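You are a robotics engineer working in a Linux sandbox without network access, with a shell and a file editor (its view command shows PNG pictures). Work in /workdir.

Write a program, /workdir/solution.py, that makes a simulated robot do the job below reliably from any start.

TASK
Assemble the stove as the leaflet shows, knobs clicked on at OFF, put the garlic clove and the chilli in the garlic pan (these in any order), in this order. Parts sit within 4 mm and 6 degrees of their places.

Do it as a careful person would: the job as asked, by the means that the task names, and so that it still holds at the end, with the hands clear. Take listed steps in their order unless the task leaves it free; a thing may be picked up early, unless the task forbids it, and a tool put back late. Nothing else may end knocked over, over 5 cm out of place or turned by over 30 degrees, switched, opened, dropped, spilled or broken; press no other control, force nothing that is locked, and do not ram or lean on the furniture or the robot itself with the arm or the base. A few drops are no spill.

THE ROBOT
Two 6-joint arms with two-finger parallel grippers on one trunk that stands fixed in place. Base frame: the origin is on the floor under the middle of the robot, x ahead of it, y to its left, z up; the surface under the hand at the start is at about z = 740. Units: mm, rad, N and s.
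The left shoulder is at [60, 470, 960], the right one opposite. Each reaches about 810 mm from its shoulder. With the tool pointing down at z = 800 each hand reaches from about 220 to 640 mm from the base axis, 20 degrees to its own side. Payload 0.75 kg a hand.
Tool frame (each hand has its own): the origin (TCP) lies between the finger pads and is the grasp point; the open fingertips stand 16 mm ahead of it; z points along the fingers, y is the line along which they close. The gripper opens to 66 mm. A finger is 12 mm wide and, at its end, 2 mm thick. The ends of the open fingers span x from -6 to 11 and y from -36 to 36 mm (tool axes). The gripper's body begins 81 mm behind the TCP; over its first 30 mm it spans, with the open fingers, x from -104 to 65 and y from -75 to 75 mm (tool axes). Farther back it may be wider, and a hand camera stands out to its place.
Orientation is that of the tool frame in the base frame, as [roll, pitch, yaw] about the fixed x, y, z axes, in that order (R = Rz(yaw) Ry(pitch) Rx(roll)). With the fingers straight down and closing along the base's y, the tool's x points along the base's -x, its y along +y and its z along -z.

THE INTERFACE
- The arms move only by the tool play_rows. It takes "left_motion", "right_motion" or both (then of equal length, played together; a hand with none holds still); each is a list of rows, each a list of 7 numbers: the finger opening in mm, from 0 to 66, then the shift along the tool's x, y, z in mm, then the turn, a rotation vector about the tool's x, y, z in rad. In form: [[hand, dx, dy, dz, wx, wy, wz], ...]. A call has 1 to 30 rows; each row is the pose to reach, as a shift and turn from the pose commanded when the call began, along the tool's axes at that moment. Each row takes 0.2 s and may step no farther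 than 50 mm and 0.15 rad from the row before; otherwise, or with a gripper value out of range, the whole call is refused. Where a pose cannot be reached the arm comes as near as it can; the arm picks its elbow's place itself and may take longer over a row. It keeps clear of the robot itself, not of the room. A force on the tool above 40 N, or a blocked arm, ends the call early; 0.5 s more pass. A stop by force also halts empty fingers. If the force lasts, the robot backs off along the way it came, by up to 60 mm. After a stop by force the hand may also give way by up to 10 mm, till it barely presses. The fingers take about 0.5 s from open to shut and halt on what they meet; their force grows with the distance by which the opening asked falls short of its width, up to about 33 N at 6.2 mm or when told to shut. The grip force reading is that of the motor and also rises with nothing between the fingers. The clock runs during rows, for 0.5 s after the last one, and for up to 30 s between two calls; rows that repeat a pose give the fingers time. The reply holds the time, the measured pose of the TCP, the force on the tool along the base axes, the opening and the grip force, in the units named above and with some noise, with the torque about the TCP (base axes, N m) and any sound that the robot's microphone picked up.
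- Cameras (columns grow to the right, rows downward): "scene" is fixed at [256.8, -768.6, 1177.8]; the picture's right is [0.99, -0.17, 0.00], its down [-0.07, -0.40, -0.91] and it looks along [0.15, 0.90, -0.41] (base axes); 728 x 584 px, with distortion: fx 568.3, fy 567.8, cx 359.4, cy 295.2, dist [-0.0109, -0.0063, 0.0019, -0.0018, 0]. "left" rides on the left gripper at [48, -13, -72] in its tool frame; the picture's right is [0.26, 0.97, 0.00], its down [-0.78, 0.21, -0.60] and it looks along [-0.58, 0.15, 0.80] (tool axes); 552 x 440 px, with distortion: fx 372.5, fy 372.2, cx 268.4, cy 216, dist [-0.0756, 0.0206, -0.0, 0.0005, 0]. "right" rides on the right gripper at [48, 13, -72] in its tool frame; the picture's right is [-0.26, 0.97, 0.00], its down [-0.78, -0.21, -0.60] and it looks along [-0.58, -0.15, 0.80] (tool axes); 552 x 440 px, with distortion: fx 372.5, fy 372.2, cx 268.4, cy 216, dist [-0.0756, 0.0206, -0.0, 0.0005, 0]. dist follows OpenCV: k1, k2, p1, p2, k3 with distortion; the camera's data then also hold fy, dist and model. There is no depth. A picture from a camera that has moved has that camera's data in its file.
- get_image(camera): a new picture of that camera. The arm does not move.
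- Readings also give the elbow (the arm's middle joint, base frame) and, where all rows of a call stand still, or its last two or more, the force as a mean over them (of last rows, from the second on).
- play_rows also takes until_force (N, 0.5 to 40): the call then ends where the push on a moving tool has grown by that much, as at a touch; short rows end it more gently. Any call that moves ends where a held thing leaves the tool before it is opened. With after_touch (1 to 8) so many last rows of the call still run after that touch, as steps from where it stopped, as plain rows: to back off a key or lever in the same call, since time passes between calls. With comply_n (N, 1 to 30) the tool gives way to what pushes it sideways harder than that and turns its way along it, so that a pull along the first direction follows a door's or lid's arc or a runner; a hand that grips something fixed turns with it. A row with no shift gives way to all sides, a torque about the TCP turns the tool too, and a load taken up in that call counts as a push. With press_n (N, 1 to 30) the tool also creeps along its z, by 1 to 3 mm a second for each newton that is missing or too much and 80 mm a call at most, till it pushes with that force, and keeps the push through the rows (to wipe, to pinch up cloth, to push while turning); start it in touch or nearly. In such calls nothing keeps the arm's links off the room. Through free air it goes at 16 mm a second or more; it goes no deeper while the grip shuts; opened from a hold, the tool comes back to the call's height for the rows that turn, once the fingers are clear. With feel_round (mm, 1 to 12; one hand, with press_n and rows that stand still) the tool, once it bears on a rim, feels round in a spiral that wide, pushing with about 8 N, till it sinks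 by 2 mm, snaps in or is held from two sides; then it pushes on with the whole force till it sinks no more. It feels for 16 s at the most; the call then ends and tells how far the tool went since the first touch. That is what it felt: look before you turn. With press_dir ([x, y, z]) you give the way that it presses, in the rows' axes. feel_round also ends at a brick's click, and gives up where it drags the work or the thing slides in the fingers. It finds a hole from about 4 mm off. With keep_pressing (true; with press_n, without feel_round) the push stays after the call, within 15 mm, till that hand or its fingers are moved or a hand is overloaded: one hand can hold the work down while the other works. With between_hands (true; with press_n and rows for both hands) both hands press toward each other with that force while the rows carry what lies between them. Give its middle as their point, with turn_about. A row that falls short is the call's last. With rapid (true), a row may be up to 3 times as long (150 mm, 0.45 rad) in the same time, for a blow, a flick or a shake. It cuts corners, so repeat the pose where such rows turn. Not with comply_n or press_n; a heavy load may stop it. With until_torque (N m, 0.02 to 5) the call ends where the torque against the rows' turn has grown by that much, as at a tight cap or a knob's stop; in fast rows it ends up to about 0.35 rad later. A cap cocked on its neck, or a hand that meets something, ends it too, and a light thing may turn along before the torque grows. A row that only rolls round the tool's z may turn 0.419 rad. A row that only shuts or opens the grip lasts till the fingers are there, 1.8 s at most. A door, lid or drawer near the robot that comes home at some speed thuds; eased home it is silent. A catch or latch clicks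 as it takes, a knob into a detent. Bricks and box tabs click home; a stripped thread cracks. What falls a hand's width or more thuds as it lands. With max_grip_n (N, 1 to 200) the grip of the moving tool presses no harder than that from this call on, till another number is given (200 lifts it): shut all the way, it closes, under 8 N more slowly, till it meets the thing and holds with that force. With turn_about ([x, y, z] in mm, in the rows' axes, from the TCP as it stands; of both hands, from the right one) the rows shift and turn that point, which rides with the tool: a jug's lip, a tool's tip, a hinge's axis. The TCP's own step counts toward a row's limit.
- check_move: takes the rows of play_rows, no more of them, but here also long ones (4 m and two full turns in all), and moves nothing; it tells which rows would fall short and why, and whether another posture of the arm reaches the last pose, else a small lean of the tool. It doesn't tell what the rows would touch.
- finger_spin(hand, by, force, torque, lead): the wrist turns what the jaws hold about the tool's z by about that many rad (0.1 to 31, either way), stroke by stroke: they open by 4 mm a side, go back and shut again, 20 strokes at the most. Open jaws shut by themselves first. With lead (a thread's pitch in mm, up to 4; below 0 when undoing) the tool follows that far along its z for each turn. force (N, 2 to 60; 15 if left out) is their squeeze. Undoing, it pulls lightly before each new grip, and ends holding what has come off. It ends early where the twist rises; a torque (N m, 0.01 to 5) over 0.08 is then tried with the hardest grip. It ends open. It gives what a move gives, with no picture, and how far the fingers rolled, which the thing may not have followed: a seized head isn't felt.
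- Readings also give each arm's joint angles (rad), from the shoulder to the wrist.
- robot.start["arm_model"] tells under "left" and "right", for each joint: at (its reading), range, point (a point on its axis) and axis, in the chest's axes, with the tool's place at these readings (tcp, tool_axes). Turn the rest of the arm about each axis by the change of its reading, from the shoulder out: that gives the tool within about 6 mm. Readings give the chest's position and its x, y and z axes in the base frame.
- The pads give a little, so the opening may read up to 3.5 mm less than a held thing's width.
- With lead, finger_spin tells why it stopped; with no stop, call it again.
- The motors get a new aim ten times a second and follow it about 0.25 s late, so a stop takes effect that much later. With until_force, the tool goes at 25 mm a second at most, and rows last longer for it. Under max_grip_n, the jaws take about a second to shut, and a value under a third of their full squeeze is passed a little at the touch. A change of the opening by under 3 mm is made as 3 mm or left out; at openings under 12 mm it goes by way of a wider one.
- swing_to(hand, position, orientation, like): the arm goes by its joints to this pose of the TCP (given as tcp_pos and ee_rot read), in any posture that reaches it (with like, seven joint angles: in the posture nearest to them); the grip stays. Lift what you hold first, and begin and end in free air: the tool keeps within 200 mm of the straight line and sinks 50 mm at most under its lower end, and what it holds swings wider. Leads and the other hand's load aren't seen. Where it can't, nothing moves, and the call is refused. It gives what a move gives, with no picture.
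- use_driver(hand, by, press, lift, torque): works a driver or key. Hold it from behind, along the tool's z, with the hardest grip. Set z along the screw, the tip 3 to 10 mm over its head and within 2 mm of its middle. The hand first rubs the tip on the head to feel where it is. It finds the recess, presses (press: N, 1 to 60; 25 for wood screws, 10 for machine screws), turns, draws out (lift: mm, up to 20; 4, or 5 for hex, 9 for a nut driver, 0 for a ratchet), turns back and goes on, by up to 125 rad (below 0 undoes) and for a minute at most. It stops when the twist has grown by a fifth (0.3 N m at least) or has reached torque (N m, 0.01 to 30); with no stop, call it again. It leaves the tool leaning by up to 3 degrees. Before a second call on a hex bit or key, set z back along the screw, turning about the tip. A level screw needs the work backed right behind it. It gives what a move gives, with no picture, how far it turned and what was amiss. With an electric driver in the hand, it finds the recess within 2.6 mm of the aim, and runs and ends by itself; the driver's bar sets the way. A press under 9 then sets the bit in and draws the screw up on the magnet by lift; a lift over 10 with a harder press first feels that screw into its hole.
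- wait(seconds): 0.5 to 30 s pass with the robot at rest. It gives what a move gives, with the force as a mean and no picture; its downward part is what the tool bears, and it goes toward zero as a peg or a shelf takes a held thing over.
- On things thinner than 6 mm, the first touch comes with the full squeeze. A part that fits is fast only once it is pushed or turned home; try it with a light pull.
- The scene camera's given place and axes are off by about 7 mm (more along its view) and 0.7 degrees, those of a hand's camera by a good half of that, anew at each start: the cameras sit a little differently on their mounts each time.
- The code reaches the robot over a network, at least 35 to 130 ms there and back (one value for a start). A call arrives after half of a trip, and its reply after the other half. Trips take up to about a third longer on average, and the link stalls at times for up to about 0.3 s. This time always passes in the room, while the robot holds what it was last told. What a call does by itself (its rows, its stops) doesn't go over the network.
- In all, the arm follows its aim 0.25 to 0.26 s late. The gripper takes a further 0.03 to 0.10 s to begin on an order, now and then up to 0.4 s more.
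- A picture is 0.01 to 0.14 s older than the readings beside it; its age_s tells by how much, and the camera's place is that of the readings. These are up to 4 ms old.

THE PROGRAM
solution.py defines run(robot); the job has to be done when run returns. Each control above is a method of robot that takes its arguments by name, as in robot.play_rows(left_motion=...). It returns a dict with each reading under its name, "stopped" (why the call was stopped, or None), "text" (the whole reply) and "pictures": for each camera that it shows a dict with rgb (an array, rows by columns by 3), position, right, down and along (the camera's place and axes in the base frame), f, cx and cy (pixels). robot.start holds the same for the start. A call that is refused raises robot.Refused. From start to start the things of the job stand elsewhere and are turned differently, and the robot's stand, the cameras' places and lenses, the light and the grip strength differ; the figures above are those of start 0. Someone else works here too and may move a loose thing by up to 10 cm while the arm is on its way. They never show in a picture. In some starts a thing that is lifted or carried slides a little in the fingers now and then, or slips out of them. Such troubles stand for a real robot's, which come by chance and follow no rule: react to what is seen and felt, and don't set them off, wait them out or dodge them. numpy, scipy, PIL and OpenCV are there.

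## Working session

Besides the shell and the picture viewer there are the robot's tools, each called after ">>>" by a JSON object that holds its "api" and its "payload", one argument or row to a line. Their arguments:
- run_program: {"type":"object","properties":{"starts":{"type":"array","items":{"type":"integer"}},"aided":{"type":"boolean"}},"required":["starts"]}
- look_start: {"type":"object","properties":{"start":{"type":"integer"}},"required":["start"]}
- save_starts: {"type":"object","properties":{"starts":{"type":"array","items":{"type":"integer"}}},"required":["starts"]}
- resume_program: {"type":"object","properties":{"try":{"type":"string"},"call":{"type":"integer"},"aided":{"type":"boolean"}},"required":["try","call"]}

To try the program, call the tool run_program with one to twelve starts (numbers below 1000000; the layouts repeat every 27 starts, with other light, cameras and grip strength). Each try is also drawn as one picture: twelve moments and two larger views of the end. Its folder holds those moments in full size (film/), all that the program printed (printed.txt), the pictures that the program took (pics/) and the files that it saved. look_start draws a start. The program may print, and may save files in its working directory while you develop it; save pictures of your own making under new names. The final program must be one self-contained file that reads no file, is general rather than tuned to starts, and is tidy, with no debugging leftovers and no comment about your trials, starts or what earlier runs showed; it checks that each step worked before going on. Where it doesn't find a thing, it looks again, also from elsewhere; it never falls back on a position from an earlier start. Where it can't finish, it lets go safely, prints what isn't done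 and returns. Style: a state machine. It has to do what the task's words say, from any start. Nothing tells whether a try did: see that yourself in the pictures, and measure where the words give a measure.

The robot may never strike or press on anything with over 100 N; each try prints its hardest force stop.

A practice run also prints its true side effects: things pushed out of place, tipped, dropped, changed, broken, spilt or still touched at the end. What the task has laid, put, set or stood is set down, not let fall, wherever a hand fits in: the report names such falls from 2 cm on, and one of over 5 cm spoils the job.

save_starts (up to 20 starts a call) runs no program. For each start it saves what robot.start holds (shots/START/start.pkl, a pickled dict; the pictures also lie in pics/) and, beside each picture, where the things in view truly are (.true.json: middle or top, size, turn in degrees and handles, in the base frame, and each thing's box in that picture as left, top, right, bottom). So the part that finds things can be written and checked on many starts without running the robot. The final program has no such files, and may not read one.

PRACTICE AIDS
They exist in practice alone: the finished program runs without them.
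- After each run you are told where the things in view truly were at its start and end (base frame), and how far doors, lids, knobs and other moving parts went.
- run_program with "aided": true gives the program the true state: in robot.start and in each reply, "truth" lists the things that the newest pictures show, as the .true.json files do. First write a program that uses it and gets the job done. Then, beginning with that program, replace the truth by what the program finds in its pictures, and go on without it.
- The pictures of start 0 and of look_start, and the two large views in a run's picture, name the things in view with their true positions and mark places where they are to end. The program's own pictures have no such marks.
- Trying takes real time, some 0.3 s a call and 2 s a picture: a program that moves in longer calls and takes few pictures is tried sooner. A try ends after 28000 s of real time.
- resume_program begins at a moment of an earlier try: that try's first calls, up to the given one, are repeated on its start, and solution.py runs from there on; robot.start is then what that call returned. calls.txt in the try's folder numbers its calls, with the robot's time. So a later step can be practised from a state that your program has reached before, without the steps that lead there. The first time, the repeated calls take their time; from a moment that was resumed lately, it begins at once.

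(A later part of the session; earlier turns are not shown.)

>>> {"api": "run_program", "payload": {
  "starts": [116,117,118,119,120,121,122,124,125,127,128,129],
  "aided": true
}}

```text
start 116: the program ran to its end; ended at 1505 s after 805 calls; force stops 0; side effects: none; picture: runs/033_start116/film.png
truly, at the start (base frame, mm): table stove body middle [415.0, 280.0, 780.0], turned -88.0 degrees; drip bowl middle [631.0, -79.0, 757.0], turned -91.0 degrees; large burner head middle [335.0, -28.0, 766.0], turned -91.0 degrees; large burner cap middle [434.0, -192.0, 749.0], turned -91.0 degrees; pan support middle [608.0, 659.0, 761.0], turned -91.0 degrees; drip bowl middle [459.0, -75.0, 757.0], turned -91.0 degrees; small burner head middle [668.0, -200.0, 766.0], turned -91.0 degrees; small burner cap middle [333.0, -108.0, 749.0], turned -91.0 degrees; pan support middle [400.0, 661.0, 761.0], turned -91.0 degrees; stirring spoon middle [578.0, -261.0, 757.0], turned -91.0 degrees; garlic pan middle [706.0, 204.0, 770.0], turned -89.0 degrees; stove knob middle [332.0, -183.0, 756.0], turned -66.0 degrees; stove knob middle [330.0, -248.0, 756.0], turned -131.0 degrees; garlic clove middle [504.0, -196.0, 753.0], turned -21.0 degrees; pan top [705.0, 268.0, 744.0], turned -89.0 degrees; chilli middle [589.0, -197.0, 752.0], turned 4.0 degrees
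truly, at the end (base frame, mm): table stove body middle [415.0, 280.0, 780.0], turned -88.0 degrees; drip bowl middle [455.0, 154.0, 805.0], turned -76.0 degrees; large burner head middle [447.0, 411.0, 807.0], turned -47.0 degrees; large burner cap middle [448.0, 411.0, 827.0], turned -167.0 degrees; pan support middle [456.0, 150.0, 827.0], turned -178.0 degrees; drip bowl middle [448.0, 409.0, 805.0], turned -47.0 degrees; small burner head middle [455.0, 151.0, 807.0], turned -32.0 degrees; small burner cap middle [455.0, 151.0, 827.0], turned -62.0 degrees; pan support middle [448.0, 411.0, 827.0], turned -88.0 degrees; stirring spoon middle [417.0, 279.0, 816.0], turned -88.0 degrees; garlic pan middle [418.0, 99.0, 874.0], turned -126.0 degrees; stove knob middle [308.0, 407.0, 823.0], turned -89.0 degrees; stove knob middle [315.0, 147.0, 823.0], turned -88.0 degrees; garlic clove middle [450.0, 172.0, 857.0], turned 26.0 degrees; pan top [455.0, 151.0, 848.0], turned -126.0 degrees; chilli middle [474.0, 136.0, 856.0], turned 51.0 degrees
All done.

start 117: the program ran to its end; ended at 1877 s after 1100 calls; force stops 1, the hardest at 45 N; side effects: none; picture: runs/033_start117/film.png
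truly, at the start (base frame, mm): table stove body middle [443.0, 282.0, 780.0], turned -86.0 degrees; drip bowl middle [627.0, -76.0, 757.0], turned -89.0 degrees; large burner head middle [330.0, -33.0, 766.0], turned -89.0 degrees; large burner cap middle [433.0, -194.0, 749.0], turned -89.0 degrees; pan support middle [604.0, 684.0, 761.0], turned -88.0 degrees; drip bowl middle [455.0, -77.0, 757.0], turned -89.0 degrees; small burner head middle [669.0, -195.0, 766.0], turned -89.0 degrees; small burner cap middle [331.0, -113.0, 749.0], turned -89.0 degrees; pan support middle [396.0, 675.0, 761.0], turned -88.0 degrees; stirring spoon middle [580.0, -259.0, 757.0], turned -89.0 degrees; garlic pan middle [710.0, 226.0, 770.0], turned -90.0 degrees; stove knob middle [331.0, -188.0, 756.0], turned -64.0 degrees; stove knob middle [332.0, -253.0, 756.0], turned -129.0 degrees; garlic clove middle [504.0, -197.0, 753.0], turned -19.0 degrees; pan top [710.0, 290.0, 744.0], turned -90.0 degrees; chilli middle [589.0, -195.0, 752.0], turned 6.0 degrees
truly, at the end (base frame, mm): table stove body middle [443.0, 282.0, 780.0], turned -86.0 degrees; large burner cap middle [469.0, 414.0, 827.0], turned -165.0 degrees; pan support middle [488.0, 155.0, 827.0], turned -176.0 degrees; drip bowl middle [467.0, 413.0, 805.0], turned -57.0 degrees; pan support middle [469.0, 414.0, 827.0], turned -86.0 degrees; stirring spoon middle [444.0, 281.0, 816.0], turned -85.0 degrees; garlic pan middle [457.0, 101.0, 874.0], turned -120.0 degrees; garlic clove middle [480.0, 185.0, 856.0], turned 17.0 degrees; pan top [490.0, 156.0, 848.0], turned -120.0 degrees; chilli middle [479.0, 138.0, 856.0], turned -25.0 degrees; dishcloth middle [414.0, -503.0, 753.0], its own corners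 [[555.0, -470.0, 741.0], [494.0, -615.0, 741.0], [298.0, -498.0, 741.0], [350.0, -342.0, 741.0]], 41% lying open; grate tray middle [500.0, 679.0, 746.0], turned -88.0 degrees; burner parts tray middle [503.0, -142.0, 746.0], turned -89.0 degrees; basket middle [720.0, -505.0, 760.0], turned -90.0 degrees
All done.

start 118: the program ran to its end; ended at 1433 s after 729 calls; force stops 0; side effects: none; picture: runs/033_start118/film.png
truly, at the start (base frame, mm): table stove body middle [407.0, 325.0, 780.0], turned -91.0 degrees; drip bowl middle [580.0, -25.0, 757.0], turned -90.0 degrees; large burner head middle [283.0, 20.0, 766.0], turned -90.0 degrees; large burner cap middle [385.0, -142.0, 749.0], turned -90.0 degrees; pan support middle [551.0, 702.0, 761.0], turned -91.0 degrees; drip bowl middle [408.0, -25.0, 757.0], turned -90.0 degrees; small burner head middle [620.0, -145.0, 766.0], turned -90.0 degrees; small burner cap middle [283.0, -60.0, 749.0], turned -90.0 degrees; pan support middle [344.0, 705.0, 761.0], turned -91.0 degrees; stirring spoon middle [531.0, -208.0, 757.0], turned -90.0 degrees; garlic pan middle [665.0, 241.0, 770.0], turned -89.0 degrees; stove knob middle [283.0, -135.0, 756.0], turned -65.0 degrees; stove knob middle [283.0, -200.0, 756.0], turned -130.0 degrees; garlic clove middle [456.0, -145.0, 753.0], turned -20.0 degrees; pan top [664.0, 305.0, 744.0], turned -89.0 degrees; chilli middle [541.0, -143.0, 752.0], turned 5.0 degrees
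truly, at the end (base frame, mm): table stove body middle [407.0, 325.0, 780.0], turned -91.0 degrees; drip bowl middle [443.0, 196.0, 805.0], turned -50.0 degrees; large burner cap middle [445.0, 455.0, 827.0], turned -72.0 degrees; pan support middle [442.0, 196.0, 827.0], turned 179.0 degrees; drip bowl middle [445.0, 453.0, 805.0], turned -49.0 degrees; small burner head middle [441.0, 195.0, 807.0], turned -30.0 degrees; small burner cap middle [442.0, 195.0, 827.0], turned -59.0 degrees; pan support middle [445.0, 455.0, 827.0], turned 179.0 degrees; stirring spoon middle [407.0, 325.0, 816.0], turned -91.0 degrees; garlic pan middle [403.0, 143.0, 874.0], turned -124.0 degrees; stove knob middle [305.0, 457.0, 823.0], turned -91.0 degrees; stove knob middle [302.0, 197.0, 823.0], turned -90.0 degrees; garlic clove middle [425.0, 230.0, 855.0], turned 120.0 degrees; pan top [439.0, 196.0, 848.0], turned -124.0 degrees; chilli middle [449.0, 179.0, 856.0], turned 31.0 degrees; dishcloth middle [364.0, -453.0, 753.0], its own corners [[505.0, -419.0, 741.0], [445.0, -565.0, 741.0], [249.0, -448.0, 741.0], [300.0, -292.0, 741.0]], 41% lying open
All done.

start 119: the program ran to its end; ended at 1234 s after 683 calls; force stops 0; side effects: none; picture: runs/033_start119/film.png
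truly, at the start (base frame, mm): table stove body middle [429.0, 275.0, 780.0], turned -91.0 degrees; drip bowl middle [630.0, -75.0, 757.0], turned -90.0 degrees; large burner head middle [333.0, -30.0, 766.0], turned -90.0 degrees; large burner cap middle [435.0, -192.0, 749.0], turned -90.0 degrees; pan support middle [611.0, 653.0, 761.0], turned -92.0 degrees; drip bowl middle [458.0, -75.0, 757.0], turned -90.0 degrees; small burner head middle [670.0, -195.0, 766.0], turned -90.0 degrees; small burner cap middle [333.0, -110.0, 749.0], turned -90.0 degrees; pan support middle [403.0, 661.0, 761.0], turned -92.0 degrees; stirring spoon middle [581.0, -258.0, 757.0], turned -90.0 degrees; garlic pan middle [708.0, 214.0, 770.0], turned -91.0 degrees; stove knob middle [333.0, -185.0, 756.0], turned -65.0 degrees; stove knob middle [333.0, -250.0, 756.0], turned -130.0 degrees; garlic clove middle [506.0, -195.0, 753.0], turned -20.0 degrees; pan top [709.0, 278.0, 744.0], turned -91.0 degrees; chilli middle [591.0, -194.0, 752.0], turned 5.0 degrees
truly, at the end (base frame, mm): table stove body middle [429.0, 275.0, 780.0], turned -91.0 degrees; drip bowl middle [464.0, 146.0, 805.0], turned -59.0 degrees; large burner head middle [466.0, 405.0, 807.0], turned -30.0 degrees; large burner cap middle [466.0, 405.0, 827.0], turned -165.0 degrees; pan support middle [463.0, 144.0, 827.0], turned 179.0 degrees; drip bowl middle [466.0, 404.0, 805.0], turned -47.0 degrees; small burner head middle [463.0, 144.0, 807.0], turned -44.0 degrees; pan support middle [466.0, 405.0, 827.0], turned -91.0 degrees; stirring spoon middle [430.0, 275.0, 816.0], turned -90.0 degrees; garlic pan middle [426.0, 93.0, 874.0], turned -124.0 degrees; stove knob middle [327.0, 406.0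, 823.0], turned -91.0 degrees; stove knob middle [323.0, 146.0, 823.0], turned -91.0 degrees; garlic clove middle [459.0, 163.0, 857.0], turned 19.0 degrees; pan top [462.0, 146.0, 848.0], turned -124.0 degrees; chilli middle [460.0, 125.0, 856.0], turned -14.0 degrees; dishcloth middle [414.0, -503.0, 753.0], its own corners [[555.0, -470.0, 741.0], [494.0, -615.0, 741.0], [298.0, -498.0, 741.0], [350.0, -342.0, 741.0]], 41% lying open
All done.

start 120: the program ran to its end; ended at 1338 s after 736 calls; force stops 0; side effects: none; picture: runs/033_start120/film.png
truly, at the start (base frame, mm): table stove body middle [359.0, 227.0, 780.0], turned -91.0 degrees; drip bowl middle [580.0, -125.0, 757.0], turned -90.0 degrees; large burner head middle [283.0, -80.0, 766.0], turned -90.0 degrees; large burner cap middle [385.0, -242.0, 749.0], turned -90.0 degrees; pan support middle [563.0, 610.0, 761.0], turned -93.0 degrees; drip bowl middle [408.0, -125.0, 757.0], turned -90.0 degrees; small burner head middle [620.0, -245.0, 766.0], turned -90.0 degrees; small burner cap middle [283.0, -160.0, 749.0], turned -90.0 degrees; pan support middle [355.0, 619.0, 761.0], turned -93.0 degrees; stirring spoon middle [531.0, -308.0, 757.0], turned -90.0 degrees; garlic pan middle [659.0, 186.0, 770.0], turned -89.0 degrees; stove knob middle [283.0, -235.0, 756.0], turned -65.0 degrees; stove knob middle [283.0, -300.0, 756.0], turned -130.0 degrees; garlic clove middle [456.0, -245.0, 753.0], turned -20.0 degrees; pan top [657.0, 250.0, 744.0], turned -89.0 degrees; chilli middle [541.0, -244.0, 752.0], turned 5.0 degrees
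truly, at the end (base frame, mm): table stove body middle [359.0, 227.0, 780.0], turned -91.0 degrees; drip bowl middle [395.0, 354.0, 805.0], turned -13.0 degrees; pan support middle [396.0, 355.0, 827.0], turned -91.0 degrees; drip bowl middle [393.0, 99.0, 805.0], turned -120.0 degrees; small burner head middle [393.0, 96.0, 807.0], turned -31.0 degrees; small burner cap middle [393.0, 96.0, 827.0], turned -45.0 degrees; pan support middle [394.0, 95.0, 827.0], turned 179.0 degrees; stirring spoon middle [360.0, 226.0, 816.0], turned -90.0 degrees; garlic pan middle [357.0, 43.0, 874.0], turned -124.0 degrees; stove knob middle [257.0, 358.0, 823.0], turned -91.0 degrees; stove knob middle [254.0, 98.0, 823.0], turned -91.0 degrees; garlic clove middle [390.0, 116.0, 857.0], turned 21.0 degrees; pan top [393.0, 96.0, 848.0], turned -124.0 degrees; chilli middle [382.0, 80.0, 856.0], turned -30.0 degrees; dishcloth middle [364.0, -553.0, 753.0], its own corners [[505.0, -520.0, 741.0], [444.0, -665.0, 741.0], [248.0, -548.0, 741.0], [300.0, -392.0, 741.0]], 41% lying open; grate tray middle [459.0, 615.0, 746.0], turned -93.0 degrees
All done.

start 121: the program ran to its end; ended at 1504 s after 788 calls; force stops 0; side effects: none; picture: runs/033_start121/film.png
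truly, at the start (base frame, mm): table stove body middle [434.0, 195.0, 780.0], turned -87.0 degrees; drip bowl middle [631.0, -195.0, 757.0], turned -93.0 degrees; large burner head middle [337.0, -133.0, 766.0], turned -93.0 degrees; large burner cap middle [429.0, -300.0, 749.0], turned -93.0 degrees; pan support middle [611.0, 577.0, 761.0], turned -91.0 degrees; drip bowl middle [459.0, -185.0, 757.0], turned -93.0 degrees; small burner head middle [664.0, -317.0, 766.0], turned -93.0 degrees; small burner cap middle [332.0, -213.0, 749.0], turned -93.0 degrees; pan support middle [403.0, 581.0, 761.0], turned -91.0 degrees; stirring spoon middle [571.0, -375.0, 757.0], turned -93.0 degrees; garlic pan middle [709.0, 134.0, 770.0], turned -86.0 degrees; stove knob middle [328.0, -287.0, 756.0], turned -68.0 degrees; stove knob middle [324.0, -352.0, 756.0], turned -133.0 degrees; garlic clove middle [500.0, -307.0, 753.0], turned -23.0 degrees; pan top [704.0, 198.0, 744.0], turned -86.0 degrees; chilli middle [585.0, -311.0, 752.0], turned 2.0 degrees
truly, at the end (base frame, mm): table stove body middle [434.0, 195.0, 780.0], turned -87.0 degrees; drip bowl middle [477.0, 67.0, 805.0], turned -80.0 degrees; large burner head middle [463.0, 326.0, 807.0], turned -18.0 degrees; large burner cap middle [463.0, 326.0, 827.0], turned -20.0 degrees; pan support middle [474.0, 67.0, 827.0], turned -177.0 degrees; drip bowl middle [462.0, 324.0, 805.0], turned -63.0 degrees; small burner head middle [475.0, 66.0, 807.0], turned -30.0 degrees; small burner cap middle [475.0, 66.0, 827.0], turned -63.0 degrees; pan support middle [462.0, 327.0, 827.0], turned -87.0 degrees; stirring spoon middle [436.0, 194.0, 816.0], turned -87.0 degrees; garlic pan middle [440.0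, 13.0, 874.0], turned -123.0 degrees; stove knob middle [324.0, 320.0, 823.0], turned -87.0 degrees; stove knob middle [336.0, 60.0, 823.0], turned -89.0 degrees; garlic clove middle [475.0, 89.0, 857.0], turned 8.0 degrees; pan top [475.0, 67.0, 848.0], turned -123.0 degrees; chilli middle [475.0, 48.0, 856.0], turned 3.0 degrees
All done.

start 122: the program ran to its end; ended at 1325 s after 684 calls; force stops 0; side effects: none; picture: runs/033_start122/film.png
truly, at the start (base frame, mm): table stove body middle [409.0, 279.0, 780.0], turned -91.0 degrees; drip bowl middle [634.0, -98.0, 757.0], turned -93.0 degrees; large burner head middle [340.0, -37.0, 766.0], turned -93.0 degrees; large burner cap middle [433.0, -205.0, 749.0], turned -93.0 degrees; pan support middle [606.0, 653.0, 761.0], turned -90.0 degrees; drip bowl middle [463.0, -89.0, 757.0], turned -93.0 degrees; small burner head middle [668.0, -220.0, 766.0], turned -93.0 degrees; small burner cap middle [336.0, -117.0, 749.0], turned -93.0 degrees; pan support middle [398.0, 652.0, 761.0], turned -90.0 degrees; stirring spoon middle [575.0, -278.0, 757.0], turned -93.0 degrees; garlic pan middle [710.0, 230.0, 770.0], turned -94.0 degrees; stove knob middle [332.0, -192.0, 756.0], turned -68.0 degrees; stove knob middle [329.0, -257.0, 756.0], turned -133.0 degrees; garlic clove middle [504.0, -211.0, 753.0], turned -23.0 degrees; pan top [715.0, 294.0, 744.0], turned -94.0 degrees; chilli middle [589.0, -214.0, 752.0], turned 2.0 degrees
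truly, at the end (base frame, mm): table stove body middle [409.0, 279.0, 780.0], turned -91.0 degrees; drip bowl middle [442.0, 151.0, 805.0], turned -40.0 degrees; large burner head middle [446.0, 408.0, 807.0], turned -49.0 degrees; large burner cap middle [446.0, 408.0, 827.0], turned -153.0 degrees; pan support middle [441.0, 147.0, 827.0], turned 179.0 degrees; drip bowl middle [446.0, 406.0, 805.0], turned -53.0 degrees; small burner head middle [443.0, 148.0, 807.0], turned -32.0 degrees; small burner cap middle [443.0, 147.0, 827.0], turned -78.0 degrees; pan support middle [444.0, 409.0, 827.0], turned -91.0 degrees; stirring spoon middle [409.0, 279.0, 816.0], turned -90.0 degrees; garlic pan middle [404.0, 96.0, 874.0], turned -126.0 degrees; stove knob middle [306.0, 410.0, 823.0], turned -90.0 degrees; stove knob middle [303.0, 150.0, 823.0], turned -91.0 degrees; garlic clove middle [438.0, 169.0, 857.0], turned 20.0 degrees; pan top [442.0, 148.0, 848.0], turned -126.0 degrees; chilli middle [429.0, 133.0, 856.0], turned -44.0 degrees
All done.

start 124: the program ran to its end; ended at 1481 s after 683 calls; force stops 0; side effects: none; picture: runs/033_start124/film.png
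truly, at the start (base frame, mm): table stove body middle [409.0, 231.0, 780.0], turned -89.0 degrees; drip bowl middle [580.0, -125.0, 757.0], turned -90.0 degrees; large burner head middle [283.0, -80.0, 766.0], turned -90.0 degrees; large burner cap middle [385.0, -242.0, 749.0], turned -90.0 degrees; pan support middle [548.0, 637.0, 761.0], turned -86.0 degrees; drip bowl middle [408.0, -125.0, 757.0], turned -90.0 degrees; small burner head middle [620.0, -245.0, 766.0], turned -90.0 degrees; small burner cap middle [283.0, -160.0, 749.0], turned -90.0 degrees; pan support middle [340.0, 622.0, 761.0], turned -86.0 degrees; stirring spoon middle [531.0, -308.0, 757.0], turned -90.0 degrees; garlic pan middle [663.0, 149.0, 770.0], turned -88.0 degrees; stove knob middle [283.0, -235.0, 756.0], turned -65.0 degrees; stove knob middle [283.0, -300.0, 756.0], turned -130.0 degrees; garlic clove middle [456.0, -245.0, 753.0], turned -20.0 degrees; pan top [660.0, 213.0, 744.0], turned -88.0 degrees; chilli middle [541.0, -243.0, 752.0], turned 5.0 degrees
truly, at the end (base frame, mm): table stove body middle [409.0, 231.0, 780.0], turned -89.0 degrees; drip bowl middle [442.0, 359.0, 805.0], turned 113.0 degrees; large burner head middle [441.0, 361.0, 807.0], turned -37.0 degrees; large burner cap middle [441.0, 361.0, 827.0], turned -14.0 degrees; pan support middle [443.0, 361.0, 827.0], turned -89.0 degrees; drip bowl middle [381.0, 555.0, 776.0], turned 117.0 degrees; small burner head middle [446.0, 102.0, 807.0], turned -9.0 degrees; small burner cap middle [428.0, 68.0, 790.0], turned -21.0 degrees; pan support middle [340.0, 622.0, 761.0], turned -86.0 degrees; stirring spoon middle [531.0, -308.0, 757.0], turned -90.0 degrees; garlic pan middle [663.0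, 149.0, 770.0], turned -88.0 degrees; stove knob middle [283.0, -235.0, 756.0], turned -65.0 degrees; stove knob middle [283.0, -300.0, 756.0], turned -130.0 degrees; garlic clove middle [456.0, -245.0, 753.0], turned -20.0 degrees; pan top [660.0, 213.0, 744.0], turned -88.0 degrees; chilli middle [541.0, -243.0, 752.0], turned 5.0 degrees
Not done: drip bowl in the small well; pan support over the small burner; knob on the large burner's spindle; knob on the small burner's spindle; spoon in its rest; pan on the small burner; garlic clove in the pan; chilli in the pan

start 125: the program ran to its end; ended at 1281 s after 700 calls; force stops 0; side effects: none; picture: runs/033_start125/film.png
truly, at the start (base frame, mm): table stove body middle [442.0, 302.0, 780.0], turned -89.0 degrees; drip bowl middle [633.0, -95.0, 757.0], turned -93.0 degrees; large burner head middle [339.0, -35.0, 766.0], turned -93.0 degrees; large burner cap middle [432.0, -202.0, 749.0], turned -93.0 degrees; pan support middle [607.0, 684.0, 761.0], turned -92.0 degrees; drip bowl middle [461.0, -86.0, 757.0], turned -93.0 degrees; small burner head middle [667.0, -217.0, 766.0], turned -93.0 degrees; small burner cap middle [334.0, -115.0, 749.0], turned -93.0 degrees; pan support middle [399.0, 693.0, 761.0], turned -92.0 degrees; stirring spoon middle [574.0, -275.0, 757.0], turned -93.0 degrees; garlic pan middle [705.0, 242.0, 770.0], turned -91.0 degrees; stove knob middle [331.0, -190.0, 756.0], turned -68.0 degrees; stove knob middle [327.0, -255.0, 756.0], turned -133.0 degrees; garlic clove middle [502.0, -208.0, 753.0], turned -23.0 degrees; pan top [706.0, 306.0, 744.0], turned -91.0 degrees; chilli middle [588.0, -211.0, 752.0], turned 2.0 degrees
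truly, at the end (base frame, mm): table stove body middle [442.0, 302.0, 780.0], turned -89.0 degrees; drip bowl middle [482.0, 174.0, 805.0], turned -78.0 degrees; pan support middle [481.0, 174.0, 827.0], turned -179.0 degrees; small burner head middle [479.0, 173.0, 807.0], turned -33.0 degrees; small burner cap middle [480.0, 174.0, 827.0], turned -62.0 degrees; pan support middle [474.0, 434.0, 827.0], turned -89.0 degrees; stirring spoon middle [441.0, 302.0, 816.0], turned -89.0 degrees; garlic pan middle [443.0, 120.0, 874.0], turned -124.0 degrees; stove knob middle [336.0, 430.0, 823.0], turned -89.0 degrees; stove knob middle [341.0, 170.0, 823.0], turned -89.0 degrees; garlic clove middle [470.0, 192.0, 857.0], turned 35.0 degrees; pan top [479.0, 173.0, 848.0], turned -124.0 degrees; chilli middle [485.0, 160.0, 855.0], turned 18.0 degrees; dishcloth middle [414.0, -503.0, 753.0], its own corners [[555.0, -470.0, 741.0], [494.0, -615.0, 741.0], [298.0, -498.0, 741.0], [350.0, -342.0, 741.0]], 41% lying open; grate tray middle [503.0, 689.0, 746.0], turned -92.0 degrees; burner parts tray middle [505.0, -154.0, 746.0], turned -93.0 degrees
All done.

start 127: the program ran to its end; ended at 1449 s after 742 calls; force stops 0; side effects: none; picture: runs/033_start127/film.png
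truly, at the start (base frame, mm): table stove body middle [432.0, 283.0, 780.0], turned -89.0 degrees; drip bowl middle [628.0, -93.0, 757.0], turned -94.0 degrees; large burner head middle [335.0, -29.0, 766.0], turned -94.0 degrees; large burner cap middle [426.0, -198.0, 749.0], turned -94.0 degrees; pan support middle [597.0, 675.0, 761.0], turned -95.0 degrees; drip bowl middle [457.0, -82.0, 757.0], turned -94.0 degrees; small burner head middle [661.0, -216.0, 766.0], turned -94.0 degrees; small burner cap middle [330.0, -109.0, 749.0], turned -94.0 degrees; pan support middle [390.0, 692.0, 761.0], turned -95.0 degrees; stirring spoon middle [567.0, -273.0, 757.0], turned -94.0 degrees; garlic pan middle [709.0, 250.0, 770.0], turned -94.0 degrees; stove knob middle [325.0, -184.0, 756.0], turned -69.0 degrees; stove knob middle [321.0, -249.0, 756.0], turned -134.0 degrees; garlic clove middle [496.0, -205.0, 753.0], turned -24.0 degrees; pan top [713.0, 314.0, 744.0], turned -94.0 degrees; chilli middle [582.0, -209.0, 752.0], turned 1.0 degrees
truly, at the end (base frame, mm): table stove body middle [431.0, 281.0, 780.0], turned -89.0 degrees; drip bowl middle [468.0, 151.0, 805.0], turned -82.0 degrees; large burner cap middle [463.0, 413.0, 827.0], turned 148.0 degrees; pan support middle [470.0, 153.0, 827.0], turned -179.0 degrees; drip bowl middle [463.0, 411.0, 805.0], turned 34.0 degrees; small burner head middle [469.0, 151.0, 807.0], turned -31.0 degrees; pan support middle [464.0, 413.0, 827.0], turned -89.0 degrees; stirring spoon middle [430.0, 282.0, 816.0], turned -88.0 degrees; garlic pan middle [434.0, 98.0, 874.0], turned -123.0 degrees; stove knob middle [330.0, 148.0, 823.0], turned -89.0 degrees; garlic clove middle [456.0, 193.0, 856.0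], turned 58.0 degrees; pan top [469.0, 151.0, 848.0], turned -123.0 degrees; chilli middle [456.0, 138.0, 856.0], turned -43.0 degrees; dishcloth middle [414.0, -503.0, 753.0], its own corners [[555.0, -470.0, 741.0], [494.0, -615.0, 741.0], [298.0, -498.0, 741.0], [350.0, -342.0, 741.0]], 41% lying open; grate tray middle [494.0, 684.0, 746.0], turned -95.0 degrees; burner parts tray middle [499.0, -150.0, 746.0], turned -94.0 degrees
All done.

start 128: the program ran to its end; ended at 1255 s after 618 calls; force stops 0; side effects: none; picture: runs/033_start128/film.png
truly, at the start (base frame, mm): table stove body middle [404.0, 174.0, 780.0], turned -91.0 degrees; drip bowl middle [577.0, -190.0, 757.0], turned -92.0 degrees; large burner head middle [281.0, -137.0, 766.0], turned -92.0 degrees; large burner cap middle [379.0, -302.0, 749.0], turned -92.0 degrees; pan support middle [559.0, 580.0, 761.0], turned -90.0 degrees; drip bowl middle [405.0, -186.0, 757.0], turned -92.0 degrees; small burner head middle [614.0, -311.0, 766.0], turned -92.0 degrees; small burner cap middle [279.0, -217.0, 749.0], turned -92.0 degrees; pan support middle [351.0, 580.0, 761.0], turned -90.0 degrees; stirring spoon middle [523.0, -372.0, 757.0], turned -92.0 degrees; garlic pan middle [663.0, 113.0, 770.0], turned -93.0 degrees; stove knob middle [277.0, -292.0, 756.0], turned -67.0 degrees; stove knob middle [275.0, -357.0, 756.0], turned -132.0 degrees; garlic clove middle [449.0, -307.0, 753.0], turned -22.0 degrees; pan top [666.0, 177.0, 744.0], turned -93.0 degrees; chilli middle [535.0, -308.0, 752.0], turned 3.0 degrees
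truly, at the end (base frame, mm): table stove body middle [404.0, 174.0, 780.0], turned -91.0 degrees; drip bowl middle [436.0, 46.0, 805.0], turned -61.0 degrees; large burner head middle [442.0, 304.0, 807.0], turned -32.0 degrees; large burner cap middle [442.0, 304.0, 827.0], turned -17.0 degrees; pan support middle [442.0, 304.0, 827.0], turned -91.0 degrees; drip bowl middle [441.0, 302.0, 805.0], turned -49.0 degrees; small burner head middle [436.0, 43.0, 807.0], turned -46.0 degrees; small burner cap middle [436.0, 43.0, 827.0], turned 136.0 degrees; pan support middle [437.0, 44.0, 827.0], turned 179.0 degrees; stirring spoon middle [406.0, 174.0, 816.0], turned -91.0 degrees; garlic pan middle [399.0, -10.0, 874.0], turned -125.0 degrees; stove knob middle [303.0, 307.0, 823.0], turned -91.0 degrees; stove knob middle [297.0, 47.0, 823.0], turned -92.0 degrees; garlic clove middle [420.0, 46.0, 856.0], turned -81.0 degrees; pan top [436.0, 42.0, 848.0], turned -125.0 degrees; chilli middle [455.0, 53.0, 856.0], turned -59.0 degrees
All done.

start 129: the program ran to its end; ended at 1373 s after 760 calls; force stops 0; side effects: none; picture: runs/033_start129/film.png
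truly, at the start (base frame, mm): table stove body middle [407.0, 200.0, 780.0], turned -92.0 degrees; drip bowl middle [630.0, -194.0, 757.0], turned -93.0 degrees; large burner head middle [336.0, -131.0, 766.0], turned -93.0 degrees; large burner cap middle [428.0, -299.0, 749.0], turned -93.0 degrees; pan support middle [597.0, 580.0, 761.0], turned -92.0 degrees; drip bowl middle [458.0, -184.0, 757.0], turned -93.0 degrees; small burner head middle [663.0, -316.0, 766.0], turned -93.0 degrees; small burner cap middle [331.0, -211.0, 749.0], turned -93.0 degrees; pan support middle [389.0, 586.0, 761.0], turned -92.0 degrees; stirring spoon middle [569.0, -374.0, 757.0], turned -93.0 degrees; garlic pan middle [702.0, 163.0, 770.0], turned -95.0 degrees; stove knob middle [327.0, -286.0, 756.0], turned -68.0 degrees; stove knob middle [323.0, -351.0, 756.0], turned -133.0 degrees; garlic clove middle [498.0, -306.0, 753.0], turned -23.0 degrees; pan top [708.0, 227.0, 744.0], turned -95.0 degrees; chilli middle [584.0, -310.0, 752.0], turned 2.0 degrees
truly, at the end (base frame, mm): table stove body middle [407.0, 200.0, 780.0], turned -92.0 degrees; drip bowl middle [447.0, 327.0, 805.0], turned -17.0 degrees; pan support middle [436.0, 69.0, 827.0], turned 178.0 degrees; drip bowl middle [438.0, 71.0, 805.0], turned -122.0 degrees; pan support middle [447.0, 330.0, 827.0], turned -92.0 degrees; stirring spoon middle [407.0, 200.0, 816.0], turned -92.0 degrees; garlic pan middle [403.0, 18.0, 874.0], turned -125.0 degrees; stove knob middle [308.0, 334.0, 823.0], turned -92.0 degrees; stove knob middle [298.0, 74.0, 823.0], turned -92.0 degrees; garlic clove middle [441.0, 102.0, 856.0], turned -3.0 degrees; pan top [440.0, 70.0, 848.0], turned -125.0 degrees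; chilli middle [427.0, 54.0, 856.0], turned -45.0 degrees; dishcloth middle [414.0, -603.0, 753.0], its own corners [[555.0, -570.0, 741.0], [494.0, -715.0, 741.0], [298.0, -598.0, 741.0], [350.0, -442.0, 741.0]], 41% lying open; grate tray middle [493.0, 583.0, 746.0], turned -92.0 degrees; burner parts tray middle [501.0, -252.0, 746.0], turned -93.0 degrees
All done.
```

```bash
cd /workdir/tools; OMP_NUM_THREADS=1 python ev.py 33 124 | cut -c1-260; grep -h JUDGE ../runs/033_start*/out.txt | cut -c1-200
```

```text
== 124
[small head t2 l 0] #242 feel; #243 TRY_AGAIN CARRY (34 -129 815|0 -0 60); #256 feel; #257 TRY_AGAIN CARRY (33 -129 817|0 -0 60); #272 feel; #273 TRY_AGAIN CARRY (34 -128 817|-0 -0 60)
[small head t3 l 0] #300 feel; #301 TRY_AGAIN CARRY (33 -129 817|0 0 60); #318 feel; #319 TRY_AGAIN CARRY (33 -129 817|0 -0 60); #336 feel; #337 TRY_AGAIN CARRY (35 -129 817|0 -0 60)
[small head t4 l 0] #370 feel; #371 TRY_AGAIN CARRY (34 -129 817|-0 -0 60); #387 feel; #388 TRY_AGAIN CARRY (35 -131 816|-0 -0 60)
[large cap he t2 l 0] #447 feel
[small cap he t2 l 0] #492  NONE 0.26 (35 128 793|0 -0 60) T(-22 324 776|176 116); #494  NONE 0.24 (35 128 793|0 -0 60) T(-22 324 776|176 116); #496  NONE 0.32 (35 128 793|0 -0 60) T(-22 324 776|176 116); #499  NONE 0.27 (35 128 793|0 -0 60) T(-22 324 776|176 
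[bowl large t4 l 37] #558  0.69 UNSEEN slid (-7 5 -14|8 -9 0) at (35 131 811|-4 -12 -60) T(35 127 823|14 112) w 7.3
[pan support  t1 l 0] #604  NONE 0.22 (34 -127 793|-0 -0 30) T(35 127 805|0 112); #606  NONE 0.24 (34 -127 793|-0 -0 30) T(35 127 805|0 112); #608  NONE 0.16 (34 -127 793|-0 -0 30) T(35 127 805|0 112); #611  NONE 0.23 (34 -127 793|-0 -0 30) T(35 127 805|0 112)
JUDGE OK worst 3.3 stove [0. 0.] t=1505
JUDGE OK worst 3.3 stove [ 0. -0.] t=1877
JUDGE OK worst 3.6 stove [0. 0.] t=1433
JUDGE OK worst 2.8 stove [0. 0.] t=1234
JUDGE OK worst 2.9 stove [0. 0.] t=1338
JUDGE OK worst 2.7 stove [0. 0.] t=1504
JUDGE OK worst 2.6 stove [0. 0.] t=1325
JUDGE BAD drip bowl [  0. 257.   0.] yaw 0 tilt 0; small burner cap [-19. -33. -37.] yaw 0 tilt 180; pan support [  1. 259.   0.] yaw 0 tilt 0; stove knob [ -30. -594.  -67.] yaw 24 tilt 0; stove knob
JUDGE OK worst 3.1 stove [0. 0.] t=1281
JUDGE OK worst 2.2 stove [-1. -2.] t=1449
JUDGE OK worst 2.7 stove [0. 0.] t=1255
JUDGE OK worst 2.8 stove [ 0. -0.] t=1373
```

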